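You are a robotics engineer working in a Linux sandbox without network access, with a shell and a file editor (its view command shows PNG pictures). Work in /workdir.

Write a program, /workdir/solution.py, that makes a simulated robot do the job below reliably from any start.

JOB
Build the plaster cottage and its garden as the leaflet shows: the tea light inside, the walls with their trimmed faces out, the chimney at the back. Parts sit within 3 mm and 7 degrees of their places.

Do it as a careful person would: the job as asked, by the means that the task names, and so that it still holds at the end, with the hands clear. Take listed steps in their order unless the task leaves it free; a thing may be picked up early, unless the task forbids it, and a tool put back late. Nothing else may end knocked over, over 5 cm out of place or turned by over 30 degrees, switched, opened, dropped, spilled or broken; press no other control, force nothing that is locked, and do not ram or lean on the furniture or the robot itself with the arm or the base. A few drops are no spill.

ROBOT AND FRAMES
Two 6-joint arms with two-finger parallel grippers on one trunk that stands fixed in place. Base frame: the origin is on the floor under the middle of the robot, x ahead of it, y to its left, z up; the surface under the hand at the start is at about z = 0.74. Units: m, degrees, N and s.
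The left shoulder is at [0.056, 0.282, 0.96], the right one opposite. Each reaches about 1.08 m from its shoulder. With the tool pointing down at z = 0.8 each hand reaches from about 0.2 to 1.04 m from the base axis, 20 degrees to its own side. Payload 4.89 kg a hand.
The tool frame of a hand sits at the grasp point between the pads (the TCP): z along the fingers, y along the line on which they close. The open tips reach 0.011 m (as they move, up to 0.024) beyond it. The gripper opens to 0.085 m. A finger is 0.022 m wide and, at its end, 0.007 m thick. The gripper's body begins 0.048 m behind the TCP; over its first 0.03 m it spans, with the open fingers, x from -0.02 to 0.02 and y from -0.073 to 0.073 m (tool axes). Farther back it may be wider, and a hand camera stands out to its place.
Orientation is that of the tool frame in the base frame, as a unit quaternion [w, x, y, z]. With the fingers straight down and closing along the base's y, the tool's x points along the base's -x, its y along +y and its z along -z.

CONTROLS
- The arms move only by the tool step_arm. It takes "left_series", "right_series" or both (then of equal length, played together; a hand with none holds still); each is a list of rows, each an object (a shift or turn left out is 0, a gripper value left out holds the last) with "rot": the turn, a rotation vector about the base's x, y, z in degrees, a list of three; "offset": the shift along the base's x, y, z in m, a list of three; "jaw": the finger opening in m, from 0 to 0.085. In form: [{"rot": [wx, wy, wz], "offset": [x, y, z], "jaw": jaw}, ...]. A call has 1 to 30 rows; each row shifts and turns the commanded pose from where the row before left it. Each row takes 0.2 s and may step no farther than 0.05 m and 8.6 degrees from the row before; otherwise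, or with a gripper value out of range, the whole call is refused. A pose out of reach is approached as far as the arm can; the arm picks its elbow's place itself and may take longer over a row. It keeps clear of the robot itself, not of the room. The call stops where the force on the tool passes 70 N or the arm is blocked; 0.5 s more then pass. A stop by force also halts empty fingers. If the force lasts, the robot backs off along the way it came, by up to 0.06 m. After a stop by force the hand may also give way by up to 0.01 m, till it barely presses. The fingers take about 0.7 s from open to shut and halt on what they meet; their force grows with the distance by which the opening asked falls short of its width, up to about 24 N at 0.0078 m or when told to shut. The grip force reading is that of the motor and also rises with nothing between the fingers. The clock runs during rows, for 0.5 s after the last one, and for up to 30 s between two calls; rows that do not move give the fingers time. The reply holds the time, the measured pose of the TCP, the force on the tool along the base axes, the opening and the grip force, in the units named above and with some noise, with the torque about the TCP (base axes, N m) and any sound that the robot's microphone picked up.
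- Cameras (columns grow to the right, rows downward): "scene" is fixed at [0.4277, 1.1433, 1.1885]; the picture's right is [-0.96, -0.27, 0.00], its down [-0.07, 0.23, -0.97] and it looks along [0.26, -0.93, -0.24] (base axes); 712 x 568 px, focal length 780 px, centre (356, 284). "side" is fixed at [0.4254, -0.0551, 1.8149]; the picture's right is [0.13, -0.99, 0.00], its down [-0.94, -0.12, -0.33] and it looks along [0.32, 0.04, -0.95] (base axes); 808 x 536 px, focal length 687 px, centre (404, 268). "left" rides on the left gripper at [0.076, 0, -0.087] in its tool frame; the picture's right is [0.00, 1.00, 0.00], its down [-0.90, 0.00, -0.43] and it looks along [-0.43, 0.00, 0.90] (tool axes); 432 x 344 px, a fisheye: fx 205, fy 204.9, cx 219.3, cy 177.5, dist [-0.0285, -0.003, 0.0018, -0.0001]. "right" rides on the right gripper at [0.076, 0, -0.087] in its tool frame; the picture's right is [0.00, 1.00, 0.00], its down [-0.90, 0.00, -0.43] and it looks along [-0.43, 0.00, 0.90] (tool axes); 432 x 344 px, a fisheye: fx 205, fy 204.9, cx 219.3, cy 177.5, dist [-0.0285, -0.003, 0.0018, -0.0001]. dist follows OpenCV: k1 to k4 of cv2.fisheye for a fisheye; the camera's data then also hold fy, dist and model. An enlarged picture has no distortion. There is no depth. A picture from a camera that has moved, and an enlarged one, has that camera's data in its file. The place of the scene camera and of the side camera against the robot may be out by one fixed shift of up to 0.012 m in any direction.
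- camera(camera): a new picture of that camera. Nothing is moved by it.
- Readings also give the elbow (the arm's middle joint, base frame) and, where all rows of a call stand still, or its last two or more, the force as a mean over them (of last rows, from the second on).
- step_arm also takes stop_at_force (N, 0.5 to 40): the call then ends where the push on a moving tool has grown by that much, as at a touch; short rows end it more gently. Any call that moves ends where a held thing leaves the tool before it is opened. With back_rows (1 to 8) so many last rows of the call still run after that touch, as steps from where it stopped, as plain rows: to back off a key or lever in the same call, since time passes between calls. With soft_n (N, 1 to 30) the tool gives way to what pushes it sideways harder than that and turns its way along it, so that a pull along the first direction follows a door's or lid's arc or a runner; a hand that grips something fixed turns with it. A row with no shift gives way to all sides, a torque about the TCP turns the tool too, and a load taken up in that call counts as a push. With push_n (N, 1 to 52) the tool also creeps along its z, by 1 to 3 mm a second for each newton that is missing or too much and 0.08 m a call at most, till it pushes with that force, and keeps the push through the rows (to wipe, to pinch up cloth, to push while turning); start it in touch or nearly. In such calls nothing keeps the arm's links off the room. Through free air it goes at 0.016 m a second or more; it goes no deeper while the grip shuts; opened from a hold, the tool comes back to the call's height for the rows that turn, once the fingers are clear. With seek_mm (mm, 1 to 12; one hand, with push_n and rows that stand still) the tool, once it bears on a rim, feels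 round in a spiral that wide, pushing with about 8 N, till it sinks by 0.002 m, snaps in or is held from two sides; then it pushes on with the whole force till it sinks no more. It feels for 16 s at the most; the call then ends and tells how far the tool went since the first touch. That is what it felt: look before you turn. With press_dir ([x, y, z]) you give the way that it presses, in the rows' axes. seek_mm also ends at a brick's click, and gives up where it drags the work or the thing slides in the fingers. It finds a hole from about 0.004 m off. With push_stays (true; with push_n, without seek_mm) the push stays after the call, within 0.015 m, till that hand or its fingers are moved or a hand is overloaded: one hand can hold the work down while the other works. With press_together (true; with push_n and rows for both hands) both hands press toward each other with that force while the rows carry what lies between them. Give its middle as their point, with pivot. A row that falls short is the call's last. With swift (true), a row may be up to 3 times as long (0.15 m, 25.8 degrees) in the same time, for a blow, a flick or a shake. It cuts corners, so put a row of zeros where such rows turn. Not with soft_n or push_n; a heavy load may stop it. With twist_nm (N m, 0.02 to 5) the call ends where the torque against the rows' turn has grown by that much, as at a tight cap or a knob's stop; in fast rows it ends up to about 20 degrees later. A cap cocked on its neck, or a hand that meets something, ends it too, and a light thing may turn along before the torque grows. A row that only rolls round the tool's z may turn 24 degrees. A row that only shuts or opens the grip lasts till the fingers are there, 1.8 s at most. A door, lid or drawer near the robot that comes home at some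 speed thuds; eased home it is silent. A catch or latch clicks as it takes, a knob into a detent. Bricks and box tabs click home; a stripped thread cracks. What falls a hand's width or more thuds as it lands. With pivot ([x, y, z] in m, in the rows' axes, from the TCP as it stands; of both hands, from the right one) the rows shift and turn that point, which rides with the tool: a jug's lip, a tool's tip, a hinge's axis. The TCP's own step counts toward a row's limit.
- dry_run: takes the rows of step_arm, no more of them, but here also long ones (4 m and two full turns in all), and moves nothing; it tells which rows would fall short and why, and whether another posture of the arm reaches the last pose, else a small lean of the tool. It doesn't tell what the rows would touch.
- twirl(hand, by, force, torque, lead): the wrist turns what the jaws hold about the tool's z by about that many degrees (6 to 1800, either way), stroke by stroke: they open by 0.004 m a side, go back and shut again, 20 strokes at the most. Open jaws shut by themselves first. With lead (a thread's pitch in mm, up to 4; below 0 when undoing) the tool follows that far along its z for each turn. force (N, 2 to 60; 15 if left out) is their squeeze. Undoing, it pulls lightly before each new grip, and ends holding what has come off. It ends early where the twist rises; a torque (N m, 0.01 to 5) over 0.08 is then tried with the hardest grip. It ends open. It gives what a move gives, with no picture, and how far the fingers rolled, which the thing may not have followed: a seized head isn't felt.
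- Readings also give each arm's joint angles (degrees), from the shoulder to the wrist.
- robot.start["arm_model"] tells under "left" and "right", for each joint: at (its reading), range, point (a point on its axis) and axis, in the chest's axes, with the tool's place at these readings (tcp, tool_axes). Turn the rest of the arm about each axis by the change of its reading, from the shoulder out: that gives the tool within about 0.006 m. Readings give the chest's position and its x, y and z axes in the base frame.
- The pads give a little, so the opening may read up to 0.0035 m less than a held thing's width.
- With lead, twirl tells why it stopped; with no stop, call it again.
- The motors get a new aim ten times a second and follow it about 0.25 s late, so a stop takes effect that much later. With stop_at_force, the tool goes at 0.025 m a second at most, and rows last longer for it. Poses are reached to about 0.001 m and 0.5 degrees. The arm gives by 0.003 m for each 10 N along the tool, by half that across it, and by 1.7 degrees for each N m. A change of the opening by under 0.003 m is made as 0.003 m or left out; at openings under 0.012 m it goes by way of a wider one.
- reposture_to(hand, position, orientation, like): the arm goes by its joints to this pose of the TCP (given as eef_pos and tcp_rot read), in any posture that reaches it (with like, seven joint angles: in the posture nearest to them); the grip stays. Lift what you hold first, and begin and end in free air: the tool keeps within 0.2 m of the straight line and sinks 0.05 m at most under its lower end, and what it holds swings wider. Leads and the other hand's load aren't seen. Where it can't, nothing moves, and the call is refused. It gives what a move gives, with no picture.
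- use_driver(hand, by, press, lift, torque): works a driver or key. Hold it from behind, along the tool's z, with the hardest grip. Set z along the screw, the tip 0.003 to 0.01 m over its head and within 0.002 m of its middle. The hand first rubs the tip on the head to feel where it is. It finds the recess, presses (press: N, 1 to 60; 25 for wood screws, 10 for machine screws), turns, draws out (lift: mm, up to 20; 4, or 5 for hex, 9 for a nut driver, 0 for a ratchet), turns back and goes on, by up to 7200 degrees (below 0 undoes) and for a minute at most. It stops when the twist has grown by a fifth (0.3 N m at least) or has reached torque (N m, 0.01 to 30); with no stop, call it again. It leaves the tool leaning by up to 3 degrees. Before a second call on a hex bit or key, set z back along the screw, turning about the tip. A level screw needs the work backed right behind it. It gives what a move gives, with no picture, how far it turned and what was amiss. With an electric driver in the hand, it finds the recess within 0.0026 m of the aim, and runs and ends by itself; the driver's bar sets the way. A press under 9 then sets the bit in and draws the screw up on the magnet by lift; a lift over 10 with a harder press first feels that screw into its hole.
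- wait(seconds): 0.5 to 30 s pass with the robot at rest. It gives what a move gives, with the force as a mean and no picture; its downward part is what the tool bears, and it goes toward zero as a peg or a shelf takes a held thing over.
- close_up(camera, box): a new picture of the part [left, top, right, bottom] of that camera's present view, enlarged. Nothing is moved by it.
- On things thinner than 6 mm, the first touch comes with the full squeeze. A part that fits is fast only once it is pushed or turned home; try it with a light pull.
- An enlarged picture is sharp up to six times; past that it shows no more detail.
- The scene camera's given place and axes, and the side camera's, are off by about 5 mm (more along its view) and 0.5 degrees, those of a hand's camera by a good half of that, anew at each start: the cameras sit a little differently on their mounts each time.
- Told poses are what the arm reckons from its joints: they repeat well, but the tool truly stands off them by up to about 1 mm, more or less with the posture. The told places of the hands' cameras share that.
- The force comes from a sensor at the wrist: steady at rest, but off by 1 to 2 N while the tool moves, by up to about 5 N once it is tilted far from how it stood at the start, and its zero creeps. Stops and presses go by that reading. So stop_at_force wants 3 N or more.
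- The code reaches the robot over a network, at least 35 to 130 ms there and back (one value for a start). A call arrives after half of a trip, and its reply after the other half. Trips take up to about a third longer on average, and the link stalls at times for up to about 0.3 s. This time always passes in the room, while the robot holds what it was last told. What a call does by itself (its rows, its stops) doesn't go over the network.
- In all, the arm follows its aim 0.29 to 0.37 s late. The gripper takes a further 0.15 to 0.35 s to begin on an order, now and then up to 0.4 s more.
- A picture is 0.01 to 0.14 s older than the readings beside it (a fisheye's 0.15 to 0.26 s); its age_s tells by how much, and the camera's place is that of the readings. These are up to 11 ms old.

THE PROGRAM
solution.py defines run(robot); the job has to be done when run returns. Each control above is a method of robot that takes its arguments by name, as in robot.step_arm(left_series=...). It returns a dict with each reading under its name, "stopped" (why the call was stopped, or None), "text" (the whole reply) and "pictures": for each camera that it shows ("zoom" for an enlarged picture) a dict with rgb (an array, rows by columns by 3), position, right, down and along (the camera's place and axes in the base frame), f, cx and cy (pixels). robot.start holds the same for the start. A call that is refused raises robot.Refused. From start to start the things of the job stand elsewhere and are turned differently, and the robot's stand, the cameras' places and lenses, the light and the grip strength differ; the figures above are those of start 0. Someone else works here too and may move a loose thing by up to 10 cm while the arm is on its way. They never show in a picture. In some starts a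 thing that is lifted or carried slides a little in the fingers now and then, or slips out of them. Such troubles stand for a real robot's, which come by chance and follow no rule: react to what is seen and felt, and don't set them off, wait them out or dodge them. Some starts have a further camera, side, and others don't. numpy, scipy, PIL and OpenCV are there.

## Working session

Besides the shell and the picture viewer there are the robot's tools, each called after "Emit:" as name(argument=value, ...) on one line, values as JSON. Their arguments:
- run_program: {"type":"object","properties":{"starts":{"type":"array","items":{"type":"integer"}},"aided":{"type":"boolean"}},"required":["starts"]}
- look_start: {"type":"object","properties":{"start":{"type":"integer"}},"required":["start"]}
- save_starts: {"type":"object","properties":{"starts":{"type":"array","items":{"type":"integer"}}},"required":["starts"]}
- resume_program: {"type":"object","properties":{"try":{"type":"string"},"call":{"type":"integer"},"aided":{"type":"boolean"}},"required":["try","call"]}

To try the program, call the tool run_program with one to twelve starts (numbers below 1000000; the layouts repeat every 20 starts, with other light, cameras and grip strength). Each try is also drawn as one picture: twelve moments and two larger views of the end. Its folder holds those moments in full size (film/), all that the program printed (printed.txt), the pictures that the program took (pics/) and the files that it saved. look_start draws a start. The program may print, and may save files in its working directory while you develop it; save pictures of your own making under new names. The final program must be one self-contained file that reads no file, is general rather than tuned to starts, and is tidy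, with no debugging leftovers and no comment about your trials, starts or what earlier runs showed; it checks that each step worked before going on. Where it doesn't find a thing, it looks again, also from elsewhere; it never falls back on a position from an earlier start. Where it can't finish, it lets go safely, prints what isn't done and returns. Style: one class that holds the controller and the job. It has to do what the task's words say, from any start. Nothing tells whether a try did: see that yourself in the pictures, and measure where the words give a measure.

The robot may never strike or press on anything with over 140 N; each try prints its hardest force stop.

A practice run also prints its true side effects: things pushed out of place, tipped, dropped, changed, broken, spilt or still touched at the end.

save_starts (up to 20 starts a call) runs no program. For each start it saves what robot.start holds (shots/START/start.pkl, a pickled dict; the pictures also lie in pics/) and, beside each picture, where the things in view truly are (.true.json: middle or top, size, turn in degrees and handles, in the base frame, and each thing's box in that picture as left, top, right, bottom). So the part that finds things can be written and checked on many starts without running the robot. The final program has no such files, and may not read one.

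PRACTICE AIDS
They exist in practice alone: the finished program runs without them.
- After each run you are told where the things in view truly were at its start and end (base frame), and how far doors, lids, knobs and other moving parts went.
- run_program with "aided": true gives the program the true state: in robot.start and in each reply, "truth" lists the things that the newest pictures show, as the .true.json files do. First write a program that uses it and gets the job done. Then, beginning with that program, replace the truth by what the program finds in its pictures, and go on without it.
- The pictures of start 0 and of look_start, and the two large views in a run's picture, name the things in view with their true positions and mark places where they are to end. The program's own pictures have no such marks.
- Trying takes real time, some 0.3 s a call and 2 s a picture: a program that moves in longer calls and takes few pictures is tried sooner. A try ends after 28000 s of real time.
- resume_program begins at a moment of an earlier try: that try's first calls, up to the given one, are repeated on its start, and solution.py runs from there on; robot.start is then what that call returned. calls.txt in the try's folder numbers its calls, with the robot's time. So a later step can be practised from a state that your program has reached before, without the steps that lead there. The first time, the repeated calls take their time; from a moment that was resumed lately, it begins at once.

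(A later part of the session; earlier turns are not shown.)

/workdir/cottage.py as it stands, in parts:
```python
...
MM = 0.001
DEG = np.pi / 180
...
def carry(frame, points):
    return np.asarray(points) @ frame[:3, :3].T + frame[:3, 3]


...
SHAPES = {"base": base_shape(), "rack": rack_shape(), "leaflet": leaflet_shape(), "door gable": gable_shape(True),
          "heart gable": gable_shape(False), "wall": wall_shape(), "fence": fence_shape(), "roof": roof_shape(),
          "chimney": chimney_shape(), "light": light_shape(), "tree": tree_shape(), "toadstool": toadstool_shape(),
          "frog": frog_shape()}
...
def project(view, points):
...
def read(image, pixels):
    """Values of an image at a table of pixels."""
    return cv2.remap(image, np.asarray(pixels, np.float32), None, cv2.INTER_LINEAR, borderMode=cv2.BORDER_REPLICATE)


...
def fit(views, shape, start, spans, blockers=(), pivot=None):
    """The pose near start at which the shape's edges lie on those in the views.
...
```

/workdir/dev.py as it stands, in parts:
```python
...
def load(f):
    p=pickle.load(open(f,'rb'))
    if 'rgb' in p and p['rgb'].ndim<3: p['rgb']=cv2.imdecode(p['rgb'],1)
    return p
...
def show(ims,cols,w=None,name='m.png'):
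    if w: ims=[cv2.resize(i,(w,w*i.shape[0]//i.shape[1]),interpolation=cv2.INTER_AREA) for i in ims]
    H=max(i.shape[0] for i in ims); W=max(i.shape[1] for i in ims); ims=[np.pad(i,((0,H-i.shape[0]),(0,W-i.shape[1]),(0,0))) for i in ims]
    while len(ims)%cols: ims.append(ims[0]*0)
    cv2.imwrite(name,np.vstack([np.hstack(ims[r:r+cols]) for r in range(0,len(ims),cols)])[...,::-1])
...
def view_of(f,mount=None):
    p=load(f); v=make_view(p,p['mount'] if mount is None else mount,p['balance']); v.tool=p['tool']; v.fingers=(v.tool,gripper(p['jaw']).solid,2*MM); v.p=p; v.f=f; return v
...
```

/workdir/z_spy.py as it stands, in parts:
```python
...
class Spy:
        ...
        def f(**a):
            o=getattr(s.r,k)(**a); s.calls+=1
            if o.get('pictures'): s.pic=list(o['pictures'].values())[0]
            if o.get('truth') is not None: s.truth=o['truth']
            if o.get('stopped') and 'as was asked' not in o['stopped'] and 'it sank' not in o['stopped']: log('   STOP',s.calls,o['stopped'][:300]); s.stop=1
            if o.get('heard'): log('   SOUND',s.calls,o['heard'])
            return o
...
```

```bash
cd /workdir && cat src/j_job.py; cat z_spy.py src/z_spy.py 2>/dev/null; cat mk.sh
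```

```text
    # ------------------------------------------------------------ where parts can go

    def placed(self, name):
        return next((thing for thing in self.things if thing.place == name), None)

    def spot(self, name):
        """A place of the leaflet, as a seat on what bears it."""
        kind, x, y, z, yaw = PLACES[name]
        if kind == "chimney":
            return make_spot(self.placed("roof"), upright(0, PEG * MM, RIDGE_TOP * MM), kind, name)
        outward = pose((0, -0.4 * MM * kind.endswith("gable"), 0))
        return make_spot(self.base, upright(x * MM, y * MM, z * MM, yaw * DEG) @ outward, kind, name)

    def free_slots(self, part):
        """The empty slots of the rack, and for a gable those of the base, that would take a panel either way round."""
        slots = [(self.rack, x, y) for size, x, y in RACK_SLOTS if part.kind.endswith(size)]
        slots += [(self.base, x, y) for kind, x, y, _, _ in PLACES.values() if kind.endswith("gable") and part.kind.endswith("gable")]
        others = [thing.pose[:3, 3] for thing in self.things if thing is not part and thing.support]
        spots = [make_spot(support, upright(x * MM, y * MM, FLOOR * MM, yaw), "panel") for support, x, y in slots for yaw in (0, np.pi)]
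        return [spot for spot in spots if all(length(other - (spot.support.pose @ spot.seat)[:3, 3]) > 0.02 for other in others)]

    def rests(self, part, tilts=(0,)):
        """Spots of free table where a part can be set down at these tilts."""
        obstacles, radius = self.obstacles(part)[1:], part.shape.radius
        grid = box(np.arange(self.table.front + radius + 0.01, 0.96, 0.025), np.arange(-0.55, 0.25, 0.025), [TABLE + 5 * MM])
        rooms = np.array([clearance(point[None], obstacles, radius + 0.06) - radius for point in grid])
        chosen = []
        for k in np.argsort(length(grid[:, :2] - (0.68, -0.15)) - 5 * rooms):
            if rooms[k] > 0.01 and len(chosen) < 6 and all(length(grid[k] - point) > 0.1 for point in chosen):
                chosen.append(grid[k])
        return [make_spot(self.table, upright(x, y, 0, yaw) @ tipped(part.kind, tilt), "table") for x, y, _ in chosen
                for tilt in tilts for yaw in np.arange(0, (2 * np.pi if tilt else period(part.kind)) or DEG, 30 * DEG)]

    def scene(self, part):
        return Record(kind=part.kind, obstacles=self.obstacles(part), hand=self.hand.name, known={})

    def plan(self, parts, spot):
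        """The easiest of the parts to bring to the spot, and its next move; a fallen one is first stood up."""
        options = []
        for part in parts:
            if tilt_of(part.pose) < LEANING:
                goals, rests = [spot], self.free_slots(part) or self.rests(part)
            else:
                goals, rests = self.rests(part), self.rests(part, TILTS[part.kind][0])
            move = goals and first_move(self.scene(part), part.pose, goals, rests)
            if move:
                options.append((part, move))
        if not options:
            raise Setback(f"no {parts[0].kind} can be reached")
        return min(options, key=lambda option: option[1].cost)

    # ------------------------------------------------------------ moving one part

    def holds(self):
        """Whether something keeps the fingers from the opening asked."""
        return self.gap() > self.hand.opening + SQUEEZE / 3

    def squeeze(self, width):
        """Touches a part before pressing it, since fingers that arrive at speed come close to cracking the plaster."""
        for _ in range(3):
            self.set_fingers(width - GRAZE)
            self.set_fingers(width - SQUEEZE)
            if self.readings[self.hand.name + "_grip_force"] < FIRM:
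                break
            width = self.gap()

    def take(self, part, grip):
        """Grips a part and lifts it clear."""
        tool = part.pose @ grip.tool
        self.hand.opening = grip.opening
        self.travel(self.above(tool, 0.02))
        view = self.picture(carry(part.pose, part.shape.corners * 1.5))
        found = judge(view, part.kind, part.pose, 3 * MM, 3 * DEG, self.blockers(part))
        if found.count and found.share < 0.4:
            raise self.miss(part)
        if not self.feel((tool - self.hand.aim)[:3, 3] + way_up(tool) * 4 * MM, 4 * MM):
            raise self.miss(part)
        self.go(tool)
        slack = (invert(self.tool()) @ tool)[:3, 3] * [1, 0, 1]
        self.squeeze(grip.width)
        if abs(self.gap() - grip.width) > SQUEEZE / 2:
            self.set_fingers(grip.opening)
            raise self.miss(part)
        part.support, part.place, part.hunted = None, None, False
        held = shifted(invert(grip.tool), slack)
        self.load = Record(part=part, grip=grip, gripped=held, held=held)
        self.lifts += 1
        self.rise()

    def in_hand(self, view):
        """The part's pose in the tool's axes as the view shows it; as last known where the view can't tell."""
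        load, shape = self.load, self.load.part.shape
        if load.grip.width < THIN:
            pads = view.tool @ pose((0, 0, tip_reach(load.grip.width) - 8 * MM))
            pads[:3, 0], pads[:3, 2] = np.cross(way_up(pads), pads[:3, 1]), -way_up(pads)
            found = fit_edge_on(view, shape, view.tool @ load.gripped, pads)
            if found.change[1] < MM and abs(found.change[2]) < 5.5 * DEG:
                found.pose = view.tool @ load.gripped
        else:
            found = fit([view], shape, view.tool @ load.gripped, [0, 0, 9 * MM, 0, 0, 0])
        return invert(view.tool) @ found.pose if found.share > 0.5 else load.held

    def sight(self, move, shift):
        """Renews, from one picture, how far the part has slid between the pads and where its seat is."""
        load, support = self.load, move.spot.support
        goal = support.pose @ move.seat
        view = self.picture(np.vstack([carry(self.tool() @ load.held, load.part.shape.corners * 1.2),
                                       post(oval(*goal[:2, 3], load.part.shape.radius + 0.04), [goal[2, 3]])]))
        if not self.holds():
            raise Setback(f"the {load.part.kind} slipped")
        load.held = self.in_hand(view)
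        self.settle(load.part, view.tool @ load.held)
        if support is not self.table and not self.confirm(view, support, shift, shift / 0.15):
            raise self.miss(support)

    def seek(self, width):
        """Feels round for the hole in a spiral, with a light push."""
        self.readings = self.robot.step_arm(**{self.hand.name + "_series": [{"jaw": self.hand.opening}] * 3},
                                            push_n=7, seek_mm=width, press_dir=[0, 0, -1])
        self.hand.aim = self.tool()

    def leeway(self):
        """How far past its seat to feel for it, given that the part may have slid less than it seems."""
        return 6 * MM + length((self.load.held - self.load.gripped)[:3, 3])

    def narrows(self, move):
        """How far over its seat the held part first comes close to the seat's rim or to a neighbour."""
        points, obstacles = carry(move.spot.support.pose @ move.seat, self.load.part.shape.points), self.obstacles()
        heights = np.arange(0.1, move.spot.entry + 4 * MM, -2 * MM)
        return next((height for height in heights if clearance(points + UP * height, obstacles, 0.01) < 2 * MM), move.spot.entry)

    def put(self, move):
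        """Carries the held part to its seat, feels it home and lets go."""
        spot, part, start = move.spot, self.load.part, self.narrows(move) + APPROACH

        def over(height, nudge=(0, 0)):
            return shifted(spot.support.pose @ move.seat @ pose((*nudge, 0)), UP * height) @ invert(self.load.held)

        def short():
            return (self.tool() - over(0))[2, 3]

        self.travel(self.above(self.aloft(over(start)), 0))
        self.sight(move, 8 * MM)
        hover = self.berth(over(start))
        self.go(self.above(hover, 0.01), hover, step=0.03)
        rim = 0.0
        for touches, nudge in enumerate(NUDGES):
            self.sight(move, 3 * MM)
            before = spot.support.pose
            self.line_up(over(start, nudge), self.load.held[:3, 3])
            touched = not self.feel(-UP * (start + self.leeway()), 1.4 * MM)
            if not self.holds():
                raise Setback(f"the {part.kind} slipped")
            if touched and short() < spot.entry + 0.012:
                rim = max(rim, self.tool()[2, 3])
                if spot.seek and touches >= spot.touches and short() > 3.5 * MM:
                    self.seek(spot.seek)
                if abs(short()) < spot.home or rim - self.tool()[2, 3] > spot.entry - 2.5 * MM:
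                    break
            self.go(shifted(self.hand.aim, UP * (start - short())), step=0.006)
        else:
            raise Setback(f"the {part.kind} doesn't go into its place")
        if spot.support.place:
            self.sight(move, 5 * MM)
            self.go(shifted(self.hand.aim, (before - spot.support.pose)[:3, 3]), step=MM)
            self.settle(spot.support, before)
        self.let_go(spot.support.pose @ move.seat, None if spot.support is self.table else spot.support)

    def let_go(self, frame, support=None):
        load, self.load = self.load, None
        self.set_fingers(load.grip.opening)
        load.part.support = support
        self.settle(load.part, frame)
        self.rise()

    def recover(self):
        """Frees the hand after a setback: a dropped part is noted as lost, a held one is set down on the table."""
        self.readings = self.robot.wait(seconds=1)
        self.hand.aim = self.tool()
        if self.load and not self.holds() and self.hand.opening > THIN + SQUEEZE:
            self.set_fingers(self.hand.opening - SQUEEZE)
        if self.load and not self.holds():
            self.settle(self.load.part, self.tool() @ self.load.held)
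            self.miss(self.load.part)
            self.load = None
        self.rise()
        if self.load:
            self.survey()
            part, grip = self.load.part, self.load.grip
            rests = self.rests(part, (0, *TILTS[part.kind][0]))
            start = shifted(pointing_down(), PARKS[self.hand.name]) @ invert(grip.tool)
            move = rests and best_move(self.scene(part), start, rests, np.inf, [grip], [self.hand.name])
            if not move:
                raise Setback(f"there is no room to set the {part.kind} down")
            self.put(move)

    # ------------------------------------------------------------ the whole job

    def misfit(self, part, spot):
        """How far a part is from its seat, as a share of what is allowed."""
        off = invert(spot.support.pose @ spot.seat) @ part.pose
        turn = wrap(heading(off), period(part.kind)) if period(part.kind) else 0.0
        return max(length(off[:3, 3]) / (3 * MM), np.hypot(turn, tilt_of(off)) / (7 * DEG))

    def fill(self, name):
        """Moves a part, by as many steps as it takes, till it is seen to sit in one place of the leaflet.

        A seat that guides its part can only leave it too high, which shows from aside; the frog has to be centred by eye.
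        """
        spot = self.spot(name)
        parts = [part for part in self.things if part.kind == PLACES[name][0] and part.place in (None, name)]
        for part in parts:
            part.place = None
        for moves in range(MOVES):
            part = min(parts, key=lambda part: self.misfit(part, spot))
            if self.misfit(part, spot) < 2:
                part.support = spot.support
                least = SURE if part.hunted or part.kind in ("fence", "roof") else SEATED
                self.inspect(part, FROM_ABOVE if part.kind == "frog" else FROM_ASIDE, least)
                if self.misfit(part, spot) < (0.68 + 0.05 * moves if part.kind == "frog" else 1):
                    part.place = name
                    return
            in_the_way = length((spot.support.pose @ spot.seat - part.pose)[:3, 3]) < part.shape.radius
            part, move = self.plan([part] if in_the_way else parts, spot)
            self.use(move.hand)
            before = part.pose
            self.inspect(part, FROM_ABOVE)
            if length((part.pose - before)[:3, 3]) < 5 * MM and length(turn_between(before, part.pose)) < 4 * DEG:
                self.use(move.hand)
                self.take(part, move.grip)
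                self.put(move)
        raise Setback("it doesn't come to its place")

    def persist(self, name):
        """Fills a place, starting afresh after each setback; False if that doesn't help."""
        for attempt in range(ATTEMPTS):
            try:
                if attempt:
                    self.recover()
                self.survey()
                for earlier in takewhile(lambda other: other != name, PLACES):
                    if not self.placed(earlier):
                        self.fill(earlier)
                self.fill(name)
                return True
            except (Setback, self.robot.Refused) as setback:
                print(f"{name}: {setback}")
        return False

    def finish(self, names):
        """Fills these places in their order, then goes over them again till no part has had to be moved."""
        for _ in range(ROUNDS):
            lifts = self.lifts
            if not all(self.persist(name) for name in names):
                return False
            if self.lifts == lifts:
                break
        return True

    def withdraw(self):
        """Lowers anything still held till it bears, lets go and parks the hand."""
        try:
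            self.readings = self.robot.wait(seconds=0.5)
            self.hand.aim = self.tool()
            if self.load:
                self.feel(UP * (TABLE - carry(self.tool(), self.cargo())[:, 2].min()), 3 * MM)
                self.let_go(self.tool() @ self.load.held)
            self.rise()
            self.park()
        except (Setback, self.robot.Refused) as setback:
            print(f"parking: {setback}")

    def build(self):
        """Follows the leaflet; the walls are checked before the roof hides them."""
        names = list(PLACES)
        roof = names.index("roof")
        if self.persist(names[0]) and self.finish(names[1:roof]):
            self.finish(names[roof:])
        self.withdraw()
        missing = [name for name in names if not self.placed(name)]
        print("Not done: " + ", ".join(missing) if missing else "The cottage and its garden are built.")


def run(robot):
    CottageBuilder(robot).build()

import pickle,traceback,time
np.set_printoptions(precision=1,suppress=True,linewidth=200)
NAMES={'garden base':'base','panel rack':'rack','door gable':'door gable','heart gable':'heart gable','window wall':'wall','picket fence':'fence','cottage roof':'roof','chimney':'chimney','battery tea light':'light','garden tree':'tree','toadstool':'toadstool','pond frog':'frog','leaflet':'leaflet'}
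LOG=open('log.txt','w',buffering=1)
def log(*a): print(*a,file=LOG)
def desc(T): return np.r_[T[:3,3]*1000,np.cross(UP,T[:3,2])[:2]/DEG,heading(T)/DEG]
def delta(A,B): return np.r_[(B-A)[:3,3]*1000,turn_between(A,B)/DEG]
class Spy:
    def __init__(s,r): s.r=r; s.start=r.start; s.Refused=r.Refused; s.truth=r.start.get('truth'); s.pic=None; s.calls=0; s.stop=None
    def __getattr__(s,k):
        def f(**a):
            o=getattr(s.r,k)(**a); s.calls+=1
            if o.get('pictures'): s.pic=list(o['pictures'].values())[0]
            if o.get('truth') is not None: s.truth=o['truth']
            if o.get('stopped') and 'as was asked' not in o['stopped'] and 'it sank' not in o['stopped']: log('   STOP',s.calls,o['stopped'][:300]); s.stop=1
            if o.get('heard'): log('   SOUND',s.calls,o['heard'])
            return o
        return f
B=[None]
_judge=judge
def judge(view,kind,frame,shift,turn,blockers):
    f=_judge(view,kind,frame,shift,turn,blockers); view.last=f
    if shift==3*MM and turn==3*DEG: B[0].L(f'v{view.n} hover',kind,f'share {f.share:.2f} merit {f.merit:.2f} n {f.count}',delta(frame,f.pose)[[0,1,5]],B[0].err(kind,frame))
    return f
_hunt=hunt
def hunt(views,kind,frames,blockers):
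    f=_hunt(views,kind,frames,blockers); pickle.dump((kind,[v.n for v in views],f.pose),open('h%03d.pkl'%views[0].n,'wb')); B[0].L('HUNT',[v.n for v in views],kind,f'merit {f.merit:.2f} share {f.share:.2f} whole {f.whole:.2f} tilt {tilt_of(f.pose)/DEG:.0f}',desc(f.pose),B[0].err(kind,f.pose)); return f
FAULTS=[]
INJECT=True
ONLY=None
class Saver(CottageBuilder):
    n=0
    def L(s,*a): log(f"{s.readings['t']:.0f}s c{s.robot.calls} {s.hand.name[0] if s.hand else ''}",*a)
    def err(s,kind,T):
        c=carry(T,SHAPES[kind].middle); ts=[t for t in s.robot.truth or [] if NAMES.get(t['name'])==kind]
        if not ts or kind=='leaflet': return ''
        t=min(ts,key=lambda t:length(c-t['centre']))
        return f"err {(c-t['centre'])*1000} yaw {wrap(heading(T)-t['yaw']*DEG,period(kind) or 1e-9)/DEG:.1f} tilt {t['tilt']}"
    def picture(self,points=None):
        v=super().picture(points); v.n=self.n
        p=dict(self.robot.pic); p.update(truth=self.robot.truth,tool=v.tool,jaw=self.gap(),hand=self.hand.name,balance=self.hand.balance,mount=self.hand.mount,
            things=[(t.kind,t.pose,t.place) for t in self.things if not t.lost],lost=[(t.kind,t.pose) for t in self.things if t.lost],wall=self.wall,table=TABLE,held=(self.load.part.kind,self.load.gripped) if self.load else None,t=self.readings['t'])
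        p['rgb']=cv2.imencode('.png',np.ascontiguousarray(p['rgb']))[1]
        pickle.dump(p,open('v%03d.pkl'%self.n,'wb')); self.n+=1
        return v
    def calibrate(s,thing):
        v=super().calibrate(thing); s.L('calibrated',delta(np.eye(4),s.hand.mount),'z %.4f'%thing.pose[2,3],s.err(thing.kind,thing.pose)); return v
    def sighting(s,view,thing):
        f=super().sighting(view,thing)
        if f and f.merit>.2: s.L(f'v{view.n} sighting',thing.kind,'%.2f'%f.merit,s.err(thing.kind,f.pose))
        return f
    def confirm(s,view,thing,*a,**k):
        b=thing.pose; r=super().confirm(view,thing,*a,**k); f=view.last
        s.L(f'v{view.n} confirm',thing.kind,'' if r else 'FAIL',f'merit {f.merit:.2f} share {f.share:.2f} n {f.count} d',delta(b,f.pose)[[0,1,5]],s.err(thing.kind,f.pose)); return r
    def plan(s,parts,spot):
        c=time.process_time(); p,m=super().plan(parts,spot); s.L('== PLAN',spot.place,m.hand,'relay' if not m.spot.place else '',f'cost {m.cost:.1f}',desc(m.grip.tool),'w %.0f'%(m.grip.width*1000),'at',desc(p.pose),'cpu %.0f'%(time.process_time()-c)); s.name=spot.place; return p,m
    def line_up(s,goal,point):
        c=s.robot.calls; super().line_up(goal,point); s.L('  line',s.robot.calls-c,(carry(s.tool(),point)-carry(goal,point))*1000,delta(goal,s.tool())[3:],'spare %.0f'%(posture(s.hand.name,s.tool()).spare*1000))
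    def feel(s,offset,step):
        g=shifted(s.hand.aim,offset); r=super().feel(offset,step); s.L('  feel',r,'load' if s.load else '',delta(g,s.tool()),np.array(s.readings[s.hand.name+'_force'])); return r
    def true_of(s):
        T=s.tool()@s.load.gripped; c=carry(T,s.load.part.shape.middle); ts=[t for t in s.robot.truth or [] if NAMES.get(t['name'])==s.load.part.kind]
        if not ts: return None,None
        t=min(ts,key=lambda t:length(c-t['centre'])); e=(np.array(t['centre'])-c)*1000; y=s.tool()[:3,1]
        return np.array([e@unit(np.cross(y,UP)),e@y,e[2]]),t
    def in_hand(s,view):
        H=super().in_hand(view); e,t=s.true_of(); P=view.tool@s.load.gripped; Q=view.tool@H; y=view.tool[:3,1]; ax=unit(np.cross(y,UP))
        m=s.load.part.shape.middle; dc=(carry(Q,m)-carry(P,m))*1000
        s.L(f'v{view.n}   in hand {s.load.part.kind} centre',np.array([dc@ax,dc[2]]),'foot %.1f'%((Q-P)[:3,3]@ax*1000),'turn %.1f'%(turn_between(P,Q)@y/DEG),*(('true',e,'tilt',t['tilt']) if t else ())); return H
    def seek(s,w):
        z=s.tool(); super().seek(w); s.L('  SEEK',delta(z,s.tool())[:3],str(s.readings['stopped'])[30:90])
    def set_fingers(s,o):
        super().set_fingers(o); s.fs=getattr(s,'fs',[])+['%.1f>%.1f/%.0f'%(o*1000,s.gap()*1000,s.readings[s.hand.name+'_grip_force'])]
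    def squeeze(s,w):
        s.fs=[]; super().squeeze(w); s.L('  squeeze',*s.fs)
    def rise(s):
        if s.load and not hasattr(s.load,'e'):
            s.load.e=s.true_of()[0]; s.L('  gripped',s.load.part.kind,s.load.e,'gap %.1f'%(s.gap()*1000),s.readings[s.hand.name+'_grip_force'])
        super().rise()
    def drop(s,how):
        s.L('INJECT',how); o=s.hand.opening; s.load.e=None
        row={'jaw':min(.085,s.load.grip.width+.006)}
        s.robot.step_arm(**{s.hand.name+'_series':[row]}); s.robot.wait(seconds=.5)
        s.readings=s.robot.step_arm(**{s.hand.name+'_series':[{'jaw':o}]}); raise Setback('INJECTED')
    def travel(s,goal):
        f=next((f for f in FAULTS if s.load and f[0]==s.name and hasattr(s.load,'e')),None)
        if f:
            FAULTS.remove(f)
            if f[1]: super().travel(s.above(blend(s.hand.aim,goal,f[1]),0))
            s.drop(f)
        super().travel(goal)
    def play(s,tools,**o):
        r=super().play(tools,**o)
        if s.load and getattr(s.load,'e',None) is not None:
            e,t=s.true_of()
            if t and abs(e[2]-s.load.e[2])>1.9: s.L('  TRUE-SLIDE',s.load.part.kind,e-s.load.e,'tilt',t['tilt'],'gap %.1f'%(s.gap()*1000),'z %.3f'%t['centre'][2],'rows',len(tools)); s.load.e=e
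        return r
    def misfit(s,part,spot):
        r=super().misfit(part,spot)
        if r<3 and (r>1e-6) and getattr(s,'mf',None)!=r: s.L('misfit %.2f'%r,spot.place,desc(invert(spot.support.pose@spot.seat)@part.pose)); s.mf=r
        return r
    def recover(s):
        s.L('RECOVER',traceback.format_exc().splitlines()[-1]); super().recover()
    def miss(s,thing):
        s.L('MISS',thing.kind,traceback.extract_stack()[-2].name,traceback.extract_stack()[-2].lineno); return super().miss(thing)
    def locate(s,part,point):
        s.L('LOCATE',part.kind,'%.3f %.3f'%tuple(point)); return super().locate(part,point)
def run(robot):
    b=B[0]=Saver(Spy(robot))
    if INJECT:
        rng=np.random.default_rng(int(robot.start['pictures']['left']['rgb'].sum())); names=list(PLACES)
        FAULTS.extend((names[k],float(rng.choice([0,0,.15,.4]))) for k in rng.choice(13,4,replace=False)); log('FAULTS',FAULTS)
    try: b.build()
    except Exception: log(traceback.format_exc()); print(traceback.format_exc()[-100:])
    b.L('END')
#!/bin/bash
cd /workdir; cat src/[a-y]_*.py $1 > solution.py; python3 -c "import solution" && wc -l solution.py
```

```bash
cd /workdir && cat hv.py dev.py t44.py; ls runs | tail -20; for s in 121 122 125; do echo == $s; grep -E "INJECT|HUNT|RECOVER|MISS" runs/031_start$s/log.txt | cut -c1-220 | head -40; done
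```

```text
# show hunts: hv.py run:first_view ...
from dev import *
ims=[]
for a in sys.argv[1:]:
    r,n=a.split(':'); kind,ns,T=pickle.load(open(f'runs/{r}/h{int(n):03d}.pkl','rb')); vs=[view_of(f'runs/{r}/v{k:03d}.pkl') for k in ns]; b=builder_of(vs[-1].f); sh=SHAPES[kind]
    h,s=np.sum([colour_tally(v,sh.marks,[T],b.blockers()) for v in vs],axis=0); print(a,kind,{c:'%.0f/%.0f'%(x,y) for c,x,y in zip(sh.marks,h[:,0],s[:,0])})
    for v in (vs*3)[:3]:
        im=overlay(v,sh,T,b.blockers(),2); c=(project(v,carry(T,sh.middle))*2).astype(int); im=np.pad(im,((200,200),(200,200),(0,0)))[c[1]+40:c[1]+360,c[0]+40:c[0]+360]; ims.append(label(im,a[4:]))
        P=carry(T,sh.middle); print('   hsv',read(v.hsv,project(v,carry(T,sh.marks.get('cream',np.zeros((1,6)))[:,:3]))[None])[0].mean(0))
show(ims,6,260)
import glob,pickle,time,importlib,sys,os
os.chdir('/workdir')
open(f'tmp/c{os.getpid()}','w').write(''.join(open(f).read() for f in sorted(glob.glob('src/[a-y]_*.py')))); os.replace(f'tmp/c{os.getpid()}','cottage.py')
from cottage import *
np.set_printoptions(precision=2,suppress=True,linewidth=180)
def load(f):
    p=pickle.load(open(f,'rb'))
    if 'rgb' in p and p['rgb'].ndim<3: p['rgb']=cv2.imdecode(p['rgb'],1)
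    return p
def overlay(view,shape,T,blockers=(),k=2):
    im=cv2.resize(np.clip(view.rgb,0,255).astype(np.uint8),None,fx=k,fy=k,interpolation=cv2.INTER_CUBIC)
    P,px,n=visible_edges(view,shape,T,blockers)
    if len(P):
      t,w=nearest_peaks(*edge_peaks(view,px,n,4),np.zeros(len(P)),1.5)
      for (u,v),ww in zip(px,w): cv2.circle(im,(int(((u+.5)*k-.5)*16),int(((v+.5)*k-.5)*16)),16,(0,255,255) if ww>.25 else (255,0,255),-1,cv2.LINE_AA,4)
    return im
def show(ims,cols,w=None,name='m.png'):
    if w: ims=[cv2.resize(i,(w,w*i.shape[0]//i.shape[1]),interpolation=cv2.INTER_AREA) for i in ims]
    H=max(i.shape[0] for i in ims); W=max(i.shape[1] for i in ims); ims=[np.pad(i,((0,H-i.shape[0]),(0,W-i.shape[1]),(0,0))) for i in ims]
    while len(ims)%cols: ims.append(ims[0]*0)
    cv2.imwrite(name,np.vstack([np.hstack(ims[r:r+cols]) for r in range(0,len(ims),cols)])[...,::-1])
def desc(T): return np.r_[T[:3,3]*1000,np.cross(UP,T[:3,2])[:2]/DEG,heading(T)/DEG]
def view_of(f,mount=None):
    p=load(f); v=make_view(p,p['mount'] if mount is None else mount,p['balance']); v.tool=p['tool']; v.fingers=(v.tool,gripper(p['jaw']).solid,2*MM); v.p=p; v.f=f; return v
def rgb8(v): return np.clip(v.rgb,0,255).astype(np.uint8)
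def label(im,t):
    im=np.ascontiguousarray(im); cv2.putText(im,t,(3,14),0,0.5,(0,0,0),3); cv2.putText(im,t,(3,14),0,0.5,(255,255,0),1); return im
NAMES={'garden base':'base','panel rack':'rack','door gable':'door gable','heart gable':'heart gable','window wall':'wall','picket fence':'fence','cottage roof':'roof','chimney':'chimney','battery tea light':'light','garden tree':'tree','toadstool':'toadstool','pond frog':'frog','leaflet':'leaflet'}
def true_pose(t):
    k=NAMES[t['name']]; T=upright(*t['centre'],t['yaw']*DEG)
    mid=np.array([0,0.0965,0.1325]) if k=='leaflet' else SHAPES[k].middle
    T=T@pose(-mid); T[2,3]=t['foot_top_z'][0]; return k,T
def true_things(i):
    from truths import truth
    seen=truth(i%20)
    for f in glob.glob(f'runs/0??_start{i%20+20}/v00[19].pkl')[:2]: seen=seen+(load(f)['truth'] or [])
    out=[]
    for t in seen:
        if t['name'] in NAMES:
            k,T=true_pose(t)
            if not any(k==a and length(T[:3,3]-B[:3,3])<.005 for a,B in out): out.append((k,T))
    return out
STARTS=(20,21,22,23,25,26,30,31,32,33,34,37)
def chart(Y,w=950,h=300,title=''):
    Y=np.asarray(Y,float).reshape(len(Y),-1); im=np.full((h,w,3),255,np.uint8); m=np.abs(Y).max()*1.05
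    f=lambda i,y:(int(40+i*(w-50)/len(Y)),int(h/2-y/m*h/2))
    st=10**np.floor(np.log10(m)); st=st/2 if m/st<3 else st
    for y in np.arange(-np.floor(m/st)*st,m,st): cv2.line(im,f(0,y),f(len(Y),y),(210,210,210)); cv2.putText(im,'%.2g'%round(y,6),(0,f(0,y)[1]+4),0,.4,(0,0,0))
    for k,col in zip(range(Y.shape[1]),[(255,0,0),(0,160,0),(0,0,255),(200,150,0),(200,0,200),(0,180,180)]):
        for i in range(len(Y)):
            cv2.circle(im,f(i,Y[i,k]),2,col,-1)
            if i: cv2.line(im,f(i-1,Y[i-1,k]),f(i,Y[i,k]),col,1,cv2.LINE_AA)
    cv2.putText(im,title,(50,14),0,.5,(0,0,0)); return im
class Fake:
    class Refused(Exception): pass
def builder_of(f,hand='right'):
    p=load(f); b=CottageBuilder.__new__(CottageBuilder); b.load=None; b.things=[]; b.wall=p['wall']; b.table=Record(pose=upright(0,0,TABLE),place=None,front=np.inf)
    b.hand=Record(name=hand,opening=WIDEST,aim=p['tool'])
    for k,T,place in p['things']:
        b.add(k,T); b.things[-1].place=place
    b.leaflet,b.base,b.rack=[next((t for t in b.things if t.kind==k),None) for k in ('leaflet','base','rack')]
    return b
# rack reading margins in all saved runs
from dev import *
import re
for d in sorted(sum([glob.glob(f'runs/{r}_start*') for r in sys.argv[1:]],[])):
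    fs=sorted(glob.glob(d+'/v0[0-3]*.pkl')); last=None
    for f in fs:
        p=load(f)
        if p['hand']=='left' and sum(t[0]=='door gable' for t in p['things'])==6: last=f
        elif last: nxt=f; break
    mount=next(load(f)['mount'] for f in sorted(glob.glob(d+'/v*.pkl')) if f>last and load(f)['hand']=='left') if any(load(f)['hand']=='left' for f in sorted(glob.glob(d+'/v*.pkl'))[:70] if f>last) else None
    if mount is None: continue
    v=view_of(last,mount); b=builder_of(nxt); b.things=[t for t in b.things if t.kind not in('wall','fence','door gable','heart gable')]
    fr,panels=rack_contents(v,b.rack.pose,b.blockers()); out=[]
    for k,(kind,f) in enumerate(panels[:4]):
        t=min(v.p['truth'],key=lambda t:length(np.array(t['centre'])-carry(f.pose,SHAPES[kind].middle)))
        ok=NAMES[t['name']]==kind and abs(wrap(heading(f.pose)-t['yaw']*DEG))<.2
        others=[(g.pose,SHAPES[kk].solid,2*MM) for j,(kk,g) in enumerate(panels) if j!=k]
        alt=[judge(v,kk,f.pose@upright(0,0,0,y),2*MM,2*DEG,b.blockers()+others).merit for kk,y in ([(kind,np.pi)]+([({'door gable':'heart gable','heart gable':'door gable'}[kind],y) for y in(0,np.pi)] if 'gable' in kind else []))]
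        out.append(('' if ok else 'BAD ')+kind[0]+'%.2f/%.2f'%(f.merit,max(alt)))
    print(d[5:],*out)
029_start116
029_start117
029_start118
029_start119
030_start120
030_start121
030_start122
030_start123
030_start124
030_start125
030_start126
030_start127
031_start120
031_start121
031_start122
031_start123
031_start124
031_start125
031_start126
031_start127
== 121
147s c95 r INJECT ('back gable', 0.0)
150s c98 r RECOVER NoneType: None
306s c186 r INJECT ('left wall', 0.0)
310s c189 r RECOVER NoneType: None
368s c226 r MISS wall inspect 1550
368s c226 r RECOVER NoneType: None
380s c234 r HUNT [64, 65, 66] wall merit 0.09 share 0.45 whole 0.52 tilt 1 [ 846.3 -221.7  746.7    0.2   -0.7    8.2] err [-4.   1.2 -7.1] yaw 2.2 tilt 30
393s c240 r HUNT [67, 68, 69] wall merit 0.18 share 0.55 whole 0.80 tilt 18 [ 786.1 -176.7  749.6    4.   -16.9  -84.5] err [-72.2  44.4  -5.6] yaw -90.5 tilt 30
407s c246 r HUNT [70, 71, 72] wall merit 0.16 share 0.54 whole 0.66 tilt 16 [ 956.9 -218.9  743.3    3.3  -15.2  -82.5] err [ 99.4   2.5 -11.6] yaw -88.5 tilt 30
421s c252 r HUNT [73, 74, 75] wall merit 0.19 share 0.61 whole 0.48 tilt 59 [849.8   2.1 742.2   4.4  48.9  85.4] err [  44.8 -124.1  -19.3] yaw -179.6 tilt 0
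435s c258 r HUNT [76, 77, 78] wall merit 0.10 share 0.41 whole 1.00 tilt 28 [ 820.6 -422.5  751.4    5.   -26.3  -84.4] err [ -42.3 -202.    -5.7] yaw -90.4 tilt 30
449s c264 r HUNT [79, 80, 81] wall merit 0.12 share 0.45 whole 0.43 tilt 90 [848.2   1.1 753.4   4.7  57.1  85.3] err [  47.3 -125.2  -22.8] yaw -179.7 tilt 0
463s c270 r HUNT [82, 83, 84] wall merit 0.18 share 0.55 whole 1.00 tilt 18 [ 590.2 -175.2  747.5   -7.   -16.    82.3] err [-267.6   51.3   -7.6] yaw 76.3 tilt 30
477s c276 r HUNT [85, 86, 87] wall merit 0.37 share 0.78 whole 0.99 tilt 30 [1058.7 -346.8  753.8    0.3  -29.   -85.5] err [ 194.5 -124.    -3.9] yaw -91.5 tilt 30
486s c280 r MISS wall take 1627
486s c280 r RECOVER NoneType: None
498s c288 r HUNT [90, 91, 92] wall merit 0.35 share 0.77 whole 0.81 tilt 31 [1064.3 -346.   749.8    0.3  -29.2  -86.2] err [ 199.9 -123.1   -8. ] yaw -92.2 tilt 30
506s c292 r MISS wall inspect 1550
506s c292 r RECOVER NoneType: None
517s c300 r HUNT [95, 96, 97] wall merit 0.36 share 0.78 whole 0.74 tilt 31 [1066.6 -346.6  746.6   -1.4  -29.9  -87.5] err [ 201.9 -123.   -11.4] yaw -93.5 tilt 30
528s c306 r MISS wall take 1627
528s c306 r RECOVER NoneType: None
540s c314 r HUNT [101, 102, 103] wall merit 0.35 share 0.79 whole 0.66 tilt 37 [1068.5 -326.9  743.9    4.   -34.5   96.8] err [ 201.5 -105.9  -15.7] yaw 90.8 tilt 30
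551s c320 r MISS wall take 1627
551s c320 r RECOVER NoneType: None
563s c328 r HUNT [107, 108, 109] wall merit 0.30 share 0.70 whole 0.85 tilt 36 [1062.8 -325.4  751.6    4.1  -33.3   97.3] err [ 196.4 -104.4   -7.6] yaw 91.3 tilt 30
576s c334 r HUNT [110, 111, 112] wall merit 0.21 share 0.60 whole 0.68 tilt 20 [ 959.4 -212.4  746.8   -0.9  -19.7   95.1] err [99.8 11.1 -8.7] yaw 89.1 tilt 30
589s c340 r HUNT [113, 114, 115] wall merit 0.34 share 0.75 whole 0.92 tilt 33 [1059.  -336.8  750.3   12.8  -28.5  102.9] err [ 195.  -120.1   -8.1] yaw 96.9 tilt 30
598s c344 r MISS wall inspect 1550
== 122
429s c253 r INJECT ('chimney', 0.0)
433s c256 r RECOVER NoneType: None
436s c258 r MISS chimney recover 1736
444s c265 r HUNT [68, 69, 70] chimney merit 0.21 share 0.74 whole 1.00 tilt 84 [ 794.5 -490.5  751.4  -45.3  -34.6 -142.9] err [-1.   0.6  0.9] yaw 1.1 tilt 85
457s c271 r HUNT [71, 72, 73] chimney merit 0.27 share 0.73 whole 1.00 tilt 85 [ 794.4 -491.   751.8  -45.7  -34.1 -143.4] err [-1.   0.3  1.1] yaw 0.6 tilt 85
468s c275 r HUNT [74, 75] chimney merit 0.02 share 0.16 whole 1.00 tilt 87 [ 811.8 -672.8  759.4   26.6  -50.7  -62.3] err [  12.3 -199.3    8.1] yaw -8.3 tilt 85
479s c281 r HUNT [76, 77, 78] chimney merit 0.15 share 0.56 whole 0.56 tilt 56 [1038.9 -392.2  756.     4.9   47.4   86.2] err [263.6  86.6  11.8] yaw -39.8 tilt 85
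490s c287 r HUNT [79, 80, 81] chimney merit 0.04 share 0.27 whole 1.00 tilt 85 [ 513.6 -532.6  764.4    0.1   57.    89.4] err [-259.4  -52.6   13.8] yaw -36.6 tilt 85
505s c293 r HUNT [82, 83, 84] chimney merit 0.04 share 0.39 whole 0.33 tilt 178 [ 717.  -259.3  772.2   -0.8    2.1   14.4] err [-69.5 220.9   6.1] yaw -21.6 tilt 85
515s c297 r HUNT [85, 86] chimney merit 0.01 share 0.13 whole 0.39 tilt 45 [ 877.5 -523.5  755.4   30.8   26.3   38.9] err [ 97.  -51.1  13.4] yaw 2.9 tilt 85
526s c303 r HUNT [87, 88, 89] chimney merit 0.03 share 0.22 whole 1.00 tilt 177 [ 533.4 -653.1  777.6    1.9   -1.9   -0.2] err [-254.1 -173.6   11.5] yaw -36.2 tilt 85
539s c309 r HUNT [90, 91, 92] chimney merit 0.06 share 0.51 whole 0.28 tilt 178 [ 910.5 -241.7  783.4    0.7    2.    83.5] err [124.  238.2  17.3] yaw -42.5 tilt 85
552s c315 r HUNT [93, 94, 95] chimney merit 0.06 share 0.32 whole 0.69 tilt 172 [ 589.3 -222.3  775.3   -7.1    4.1   66.2] err [-196.7  259.4    9.3] yaw 30.2 tilt 85
565s c321 r HUNT [96, 97, 98] chimney merit 0.05 share 0.40 whole 0.48 tilt 45 [741.7  65.4 745.5  39.8   8.9  14.8] err [-43.1 535.6   3.3] yaw -21.2 tilt 85
576s c327 r HUNT [99, 100, 101] chimney merit 0.01 share 0.33 whole 0.13 tilt 178 [927.4 -91.3 775.6  -1.6   0.3  -4.7] err [140.5 389.1   9.5] yaw -40.7 tilt 85
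590s c333 r HUNT [102, 103, 104] chimney merit 0.07 share 0.38 whole 0.58 tilt 58 [656.2  23.9 750.3  -7.1  47.9 100.3] err [-119.   505.6    5.8] yaw -25.7 tilt 85
606s c340 l HUNT [105, 106, 107] chimney merit 0.03 share 0.47 whole 0.18 tilt 88 [708.1 188.2 745.7  -8.4  56.6  98.4] err [-64.9 670.3  -5.7] yaw -27.6 tilt 85
617s c346 l HUNT [108, 109, 110] chimney merit 0.01 share 0.18 whole 0.50 tilt 173 [973.4  34.9 781.1   7.2   0.8  -1.8] err [186.7 513.2  15.2] yaw -37.8 tilt 85
631s c352 l HUNT [111, 112, 113] chimney merit 0.06 share 0.41 whole 0.84 tilt 40 [726.2 175.2 755.4  16.7 -33.  -71.7] err [-68.9 651.1  14.2] yaw -17.7 tilt 85
644s c358 l HUNT [114, 115, 116] chimney merit 0.12 share 0.44 whole 1.00 tilt 174 [757.  456.8 768.7   2.6   5.7  15.9] err [-28.6 936.2   2.7] yaw -20.1 tilt 85
655s c364 l HUNT [117, 118, 119] chimney merit 0.01 share 0.14 whole 1.00 tilt 179 [1094.2  343.   774.5   -1.1    0.3   -2. ] err [307.3 823.3   8.4] yaw -38.0 tilt 85
669s c370 l HUNT [120, 121, 122] chimney merit 0.08 share 0.37 whole 1.00 tilt 84 [657.3 367.8 759.  -22.9  52.2 113.6] err [-116.8  853.5    8.5] yaw -12.4 tilt 85
845s c469 r INJECT ('frog', 0.0)
849s c472 r RECOVER NoneType: None
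852s c474 r MISS frog recover 1736
863s c481 r HUNT [146, 147, 148] frog merit 0.75 share 0.93 whole 1.00 tilt 1 [ 578.4 -227.6  740.6   -0.9    0.4  -20.8] err [-0.5 -1.   0.7] yaw 1.2 tilt 0
918s c514 r MISS toadstool take 1627
918s c514 r RECOVER NoneType: None
929s c522 r HUNT [156, 157, 158] toadstool merit 0.65 share 0.94 whole 1.00 tilt 1 [ 846.9 -400.3  742.5    0.8   -0.6   -0. ] err [-1.3 -0.5  2.5] yaw 0.0 tilt 0
946s c532 r INJECT ('toadstool', 0.4)
950s c535 r RECOVER NoneType: None
953s c537 r MISS toadstool recover 1736
962s c544 r HUNT [161, 162, 163] toadstool merit 0.57 share 0.85 whole 1.00 tilt 78 [ 705.5 -360.2  751.1  -40.1   39.2  135.6] err [-0.2 -0.6 -0.3] yaw -0.0 tilt 76
1081s c614 r INJECT ('right fence', 0.15)
1085s c617 r RECOVER NoneType: None
1086s c618 r MISS fence recover 1736
1097s c625 r HUNT [180, 181, 182] fence merit 0.15 share 0.40 whole 0.89 tilt 14 [ 651.4 -118.2  746.9   -0.2  -14.   -86.4] err [ 3.6 -3.1  5.9] yaw 179.6 tilt 180
1114s c631 r HUNT [183, 184, 185] fence merit 0.15 share 0.40 whole 0.81 tilt 17 [ 654.4 -116.5  742.8    0.1  -16.9   93.3] err [ 5.6 -1.6  1.6] yaw -0.7 tilt 180
1136s c638 l HUNT [186, 187, 188] fence merit 0.05 share 0.30 whole 0.79 tilt 21 [717.  171.7 748.    9.2 -18.1 -71.9] err [ 67.8 283.5   6.4] yaw -165.9 tilt 180
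1155s c645 r HUNT [189, 190, 191] fence merit 0.20 share 0.45 whole 1.00 tilt 26 [915.5 -31.  757.2  -2.1 -24.7  84.7] err [232.1 115.7   6.9] yaw 160.7 tilt 0
== 125
219s c143 r INJECT ('front gable', 0.15)
222s c146 r RECOVER NoneType: None
301s c195 r INJECT ('left wall', 0.4)
305s c198 r RECOVER NoneType: None
306s c199 r MISS wall recover 1736
316s c206 r HUNT [57, 58, 59] wall merit 0.14 share 0.75 whole 1.00 tilt 91 [812.6 -28.  764.3 -46.6  33.4 144.4] err [ 1.  -1.2  2.7] yaw 0.4 tilt 90
329s c212 r HUNT [60, 61, 62] wall merit 0.15 share 0.85 whole 0.59 tilt 90 [813.4 -27.3 761.9 -46.4  33.6 144.1] err [ 1.9 -0.5  1. ] yaw 0.1 tilt 90
342s c218 r HUNT [63, 64, 65] wall merit 0.25 share 0.65 whole 0.86 tilt 30 [ 998.4 -128.   744.6   -5.1  -27.9  -90. ] err [ 156.7 -121.5    8. ] yaw 126.0 tilt 90
354s c224 r HUNT [66, 67, 68] wall merit 0.07 share 0.52 whole 0.67 tilt 13 [ 792.3 -226.9  745.3   -0.8  -12.8   87.4] err [ -42.  -222.6   11.7] yaw -56.6 tilt 90
372s c231 l HUNT [69, 70, 71] wall merit 0.18 share 0.45 whole 0.73 tilt 38 [846.  149.7 747.8  -6.6 -34.6 -89.2] err [68.  22.9 -6. ] yaw -5.2 tilt 0
389s c238 r HUNT [72, 73, 74] wall merit 0.22 share 0.48 whole 0.90 tilt 25 [681.8  66.4 747.5   4.1 -24.   97.7] err [-90.9 -65.5  -3. ] yaw -178.3 tilt 0
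404s c244 r HUNT [75, 76, 77] wall merit 0.27 share 0.68 whole 0.92 tilt 27 [1015.3 -364.1  750.1    1.8  -26.2   94. ] err [ 174.4 -361.    14.1] yaw -50.0 tilt 90
422s c251 l HUNT [78, 79, 80] wall merit 0.02 share 0.19 whole 1.00 tilt 25 [ 964.6  205.3  746.8   -3.8  -23.8 -100.4] err [191.8  77.1  -3.7] yaw -16.4 tilt 0
442s c258 r HUNT [81, 82, 83] wall merit 0.17 share 0.53 whole 1.00 tilt 19 [ 589.5 -139.9  748.9   -9.6  -15.8   80.7] err [-246.3 -131.2   14.6] yaw -63.3 tilt 90
460s c266 l HUNT [84, 85, 86] wall merit 0.31 share 0.58 whole 0.66 tilt 38 [690.8 131.3 743.6   5.3 -34.5 -82.6] err [-87.2  -1.3 -10. ] yaw 1.4 tilt 0
518s c295 r MISS wall inspect 1550
518s c295 r RECOVER NoneType: None
534s c304 l HUNT [94, 95, 96] wall merit 0.17 share 0.46 whole 0.57 tilt 70 [761.2 141.7 750.7  -5.8  53.5  96.1] err [-40.5 148.6  -0.7] yaw -47.9 tilt 90
547s c310 l HUNT [97, 98, 99] wall merit 0.25 share 0.51 whole 0.68 tilt 37 [688.5 133.2 744.3   4.1 -34.  -83. ] err [-156.2  135.2    5.9] yaw 133.0 tilt 90
559s c316 l HUNT [100, 101, 102] wall merit 0.22 share 0.51 whole 0.64 tilt 22 [840.8 134.7 740.8  11.  -18.2 111.6] err [  3.8 133.3   5.9] yaw -32.4 tilt 90
575s c323 r HUNT [103, 104, 105] wall merit 0.19 share 0.45 whole 0.97 tilt 25 [681.8  41.6 751.7   1.  -24.5  95.8] err [-158.2   45.1   16.2] yaw -48.2 tilt 90
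589s c329 r HUNT [106, 107, 108] wall merit 0.16 share 0.85 whole 0.61 tilt 90 [813.6 -27.  761.5 -46.3  33.7 144. ] err [ 2.1 -0.2  0.7] yaw -0.0 tilt 90
606s c336 l HUNT [109, 110, 111] wall merit 0.15 share 0.49 whole 1.00 tilt 22 [593.6 460.1 743.    4.7 -21.2 -89.4] err [-244.8  461.8    8.1] yaw 126.6 tilt 90
620s c342 l HUNT [112, 113, 114] wall merit 0.02 share 0.26 whole 1.00 tilt 14 [800.1 403.7 743.9   9.2 -10.  134.2] err [-32.8 403.2  10.2] yaw -9.8 tilt 90
633s c348 l HUNT [115, 116, 117] wall merit 0.01 share 0.13 whole 1.00 tilt 22 [966.1 182.8 749.3   2.5 -21.3  95.4] err [127.7 185.5  14.4] yaw -48.6 tilt 90
652s c355 r HUNT [118, 119, 120] wall merit 0.15 share 0.50 whole 1.00 tilt 26 [ 990.4 -115.7  748.2    9.2  -23.2  -82. ] err [74.  34.7 -2.5] yaw 101.0 tilt 0
671s c362 l HUNT [121, 122, 123] wall merit 0.02 share 0.17 whole 0.91 tilt 6 [887.  434.6 748.4  -1.2  -5.5  87.4] err [ 56.3 439.1  15.5] yaw -56.6 tilt 90
688s c369 r HUNT [124, 125, 126] wall merit 0.09 share 0.40 whole 1.00 tilt 19 [ 589.1 -277.9  749.6    8.6  -16.6  101.7] err [-324.  -127.1    0.3] yaw -75.3 tilt 0
701s c375 r HUNT [127, 128, 129] wall merit 0.18 share 0.54 whole 0.81 tilt 22 [ 790.8 -225.8  749.3    2.7  -21.7  -91.8] err [-124.9  -72.2   -0.7] yaw 91.2 tilt 0
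714s c381 r HUNT [130, 131, 132] wall merit 0.27 share 0.67 whole 0.92 tilt 28 [1015.4 -363.9  750.2    2.1  -26.5   94. ] err [  97.4 -210.    -0.9] yaw -83.0 tilt 0
728s c387 r HUNT [133, 134, 135] wall merit 0.07 share 0.50 whole 1.00 tilt 23 [ 593.3 -425.7  746.9   -1.7  -22.5  -91.5] err [-322.8 -269.9   -3.2] yaw 91.5 tilt 0
741s c393 r HUNT [136, 137, 138] wall merit 0.03 share 0.40 whole 0.57 tilt 6 [ 825.2 -482.4  746.2   -5.8   -1.9   28.9] err [ -80.7 -324.6   -1.8] yaw -148.1 tilt 0
753s c399 r HUNT [139, 140, 141] wall merit 0.35 share 0.76 whole 0.94 tilt 27 [1010.6 -338.2  749.6    6.8  -25.   -83.7] err [  93.3 -186.5   -1.3] yaw 99.3 tilt 0
762s c403 r MISS wall take 1627
762s c403 r RECOVER NoneType: None
773s c411 r HUNT [144, 145, 146] wall merit 0.19 share 0.56 whole 1.00 tilt 27 [1000.8 -259.1  746.    -2.9  -25.6  -88.7] err [  83.2 -102.7   -4.8] yaw 94.3 tilt 0
786s c417 r HUNT [147, 148, 149] wall merit 0.30 share 0.71 whole 0.77 tilt 30 [1019.2 -362.4  746.1    1.3  -28.2  -86.9] err [ 100.3 -208.    -5.4] yaw 96.1 tilt 0
794s c421 r MISS wall take 1627
794s c421 r RECOVER NoneType: None
806s c429 r HUNT [152, 153, 154] wall merit 0.39 share 0.81 whole 0.72 tilt 33 [1021.  -368.4  743.5    0.7  -30.8  -86.4] err [ 100.8 -213.7   -8.8] yaw 96.6 tilt 0
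```

```bash
cd /workdir && python3 hv.py 031_start122:68 031_start122:71 031_start122:180 031_start125:57 2>&1 | tail -30
```

```text
031_start122:68 chimney {'dark': '1/8', 'grey': '8/8'}
   hsv [221.88   0.14 115.31]
   hsv [223.26   0.14 120.43]
   hsv [217.42   0.13 101.22]
031_start122:71 chimney {'dark': '3/8', 'grey': '8/8'}
   hsv [226.45   0.15 116.37]
   hsv [224.56   0.14 121.26]
   hsv [216.     0.13 109.38]
031_start122:180 fence {'grey': '493/525'}
   hsv [213.23   0.11 256.48]
   hsv [210.86   0.04 120.71]
   hsv [212.73   0.12 225.1 ]
031_start125:57 wall {'cream': '0/30', 'blue': '0/0', 'not blue': '36/36'}
   hsv [ 74.49   0.08 235.13]
   hsv [ 62.97   0.06 252.15]
   hsv [ 72.7    0.09 232.31]
```

View /workdir/m.png

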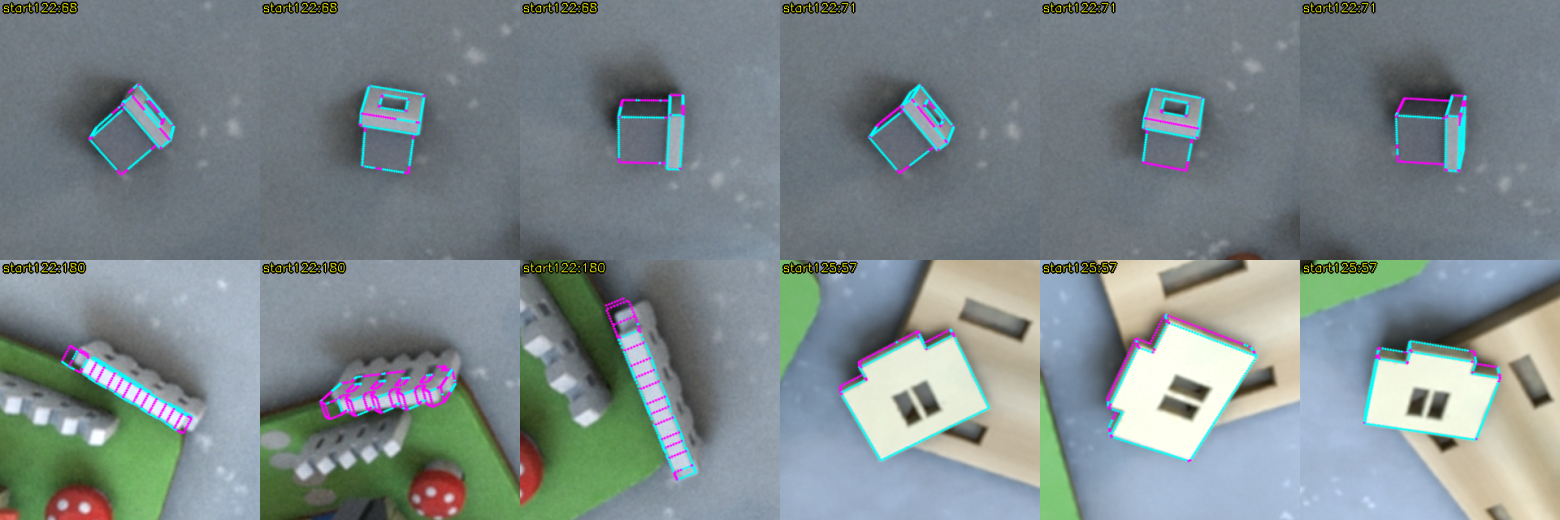

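```bash
cd /workdir && cat > t47.py <<'E'
from dev import *
ims=[]
for r,n in (('031_start125',57),):
    kind,ns,T=pickle.load(open(f'runs/{r}/h{n:03d}.pkl','rb'))
    for k in ns:
        v=view_of(f'runs/{r}/v{k:03d}.pkl'); f=fit([v],SHAPES['wall'],T,[2*MM,2*MM,0,0,0,2*DEG])
        xs=np.arange(-40,40.01,.16); zs=np.arange(62,-2,-.16)
        P=np.array([[(x,5,z) for x in xs] for z in zs])*MM
        im=np.clip(read(v.rgb,project(v,carry(f.pose,P))),0,255).astype(np.uint8)
        for x in range(-35,36,5): cv2.line(im,(int((x+40)/.16),0),(int((x+40)/.16),12 if x%10 else 400),(255,0,0),1)
        for z in range(0,61,5): cv2.line(im,(0,int((62-z)/.16)),(12 if z%10 else 500,int((62-z)/.16)),(0,0,255),1)
        ims.append(im)
show(ims,3)
E
python3 t47.py
```

```text
(no output)
```

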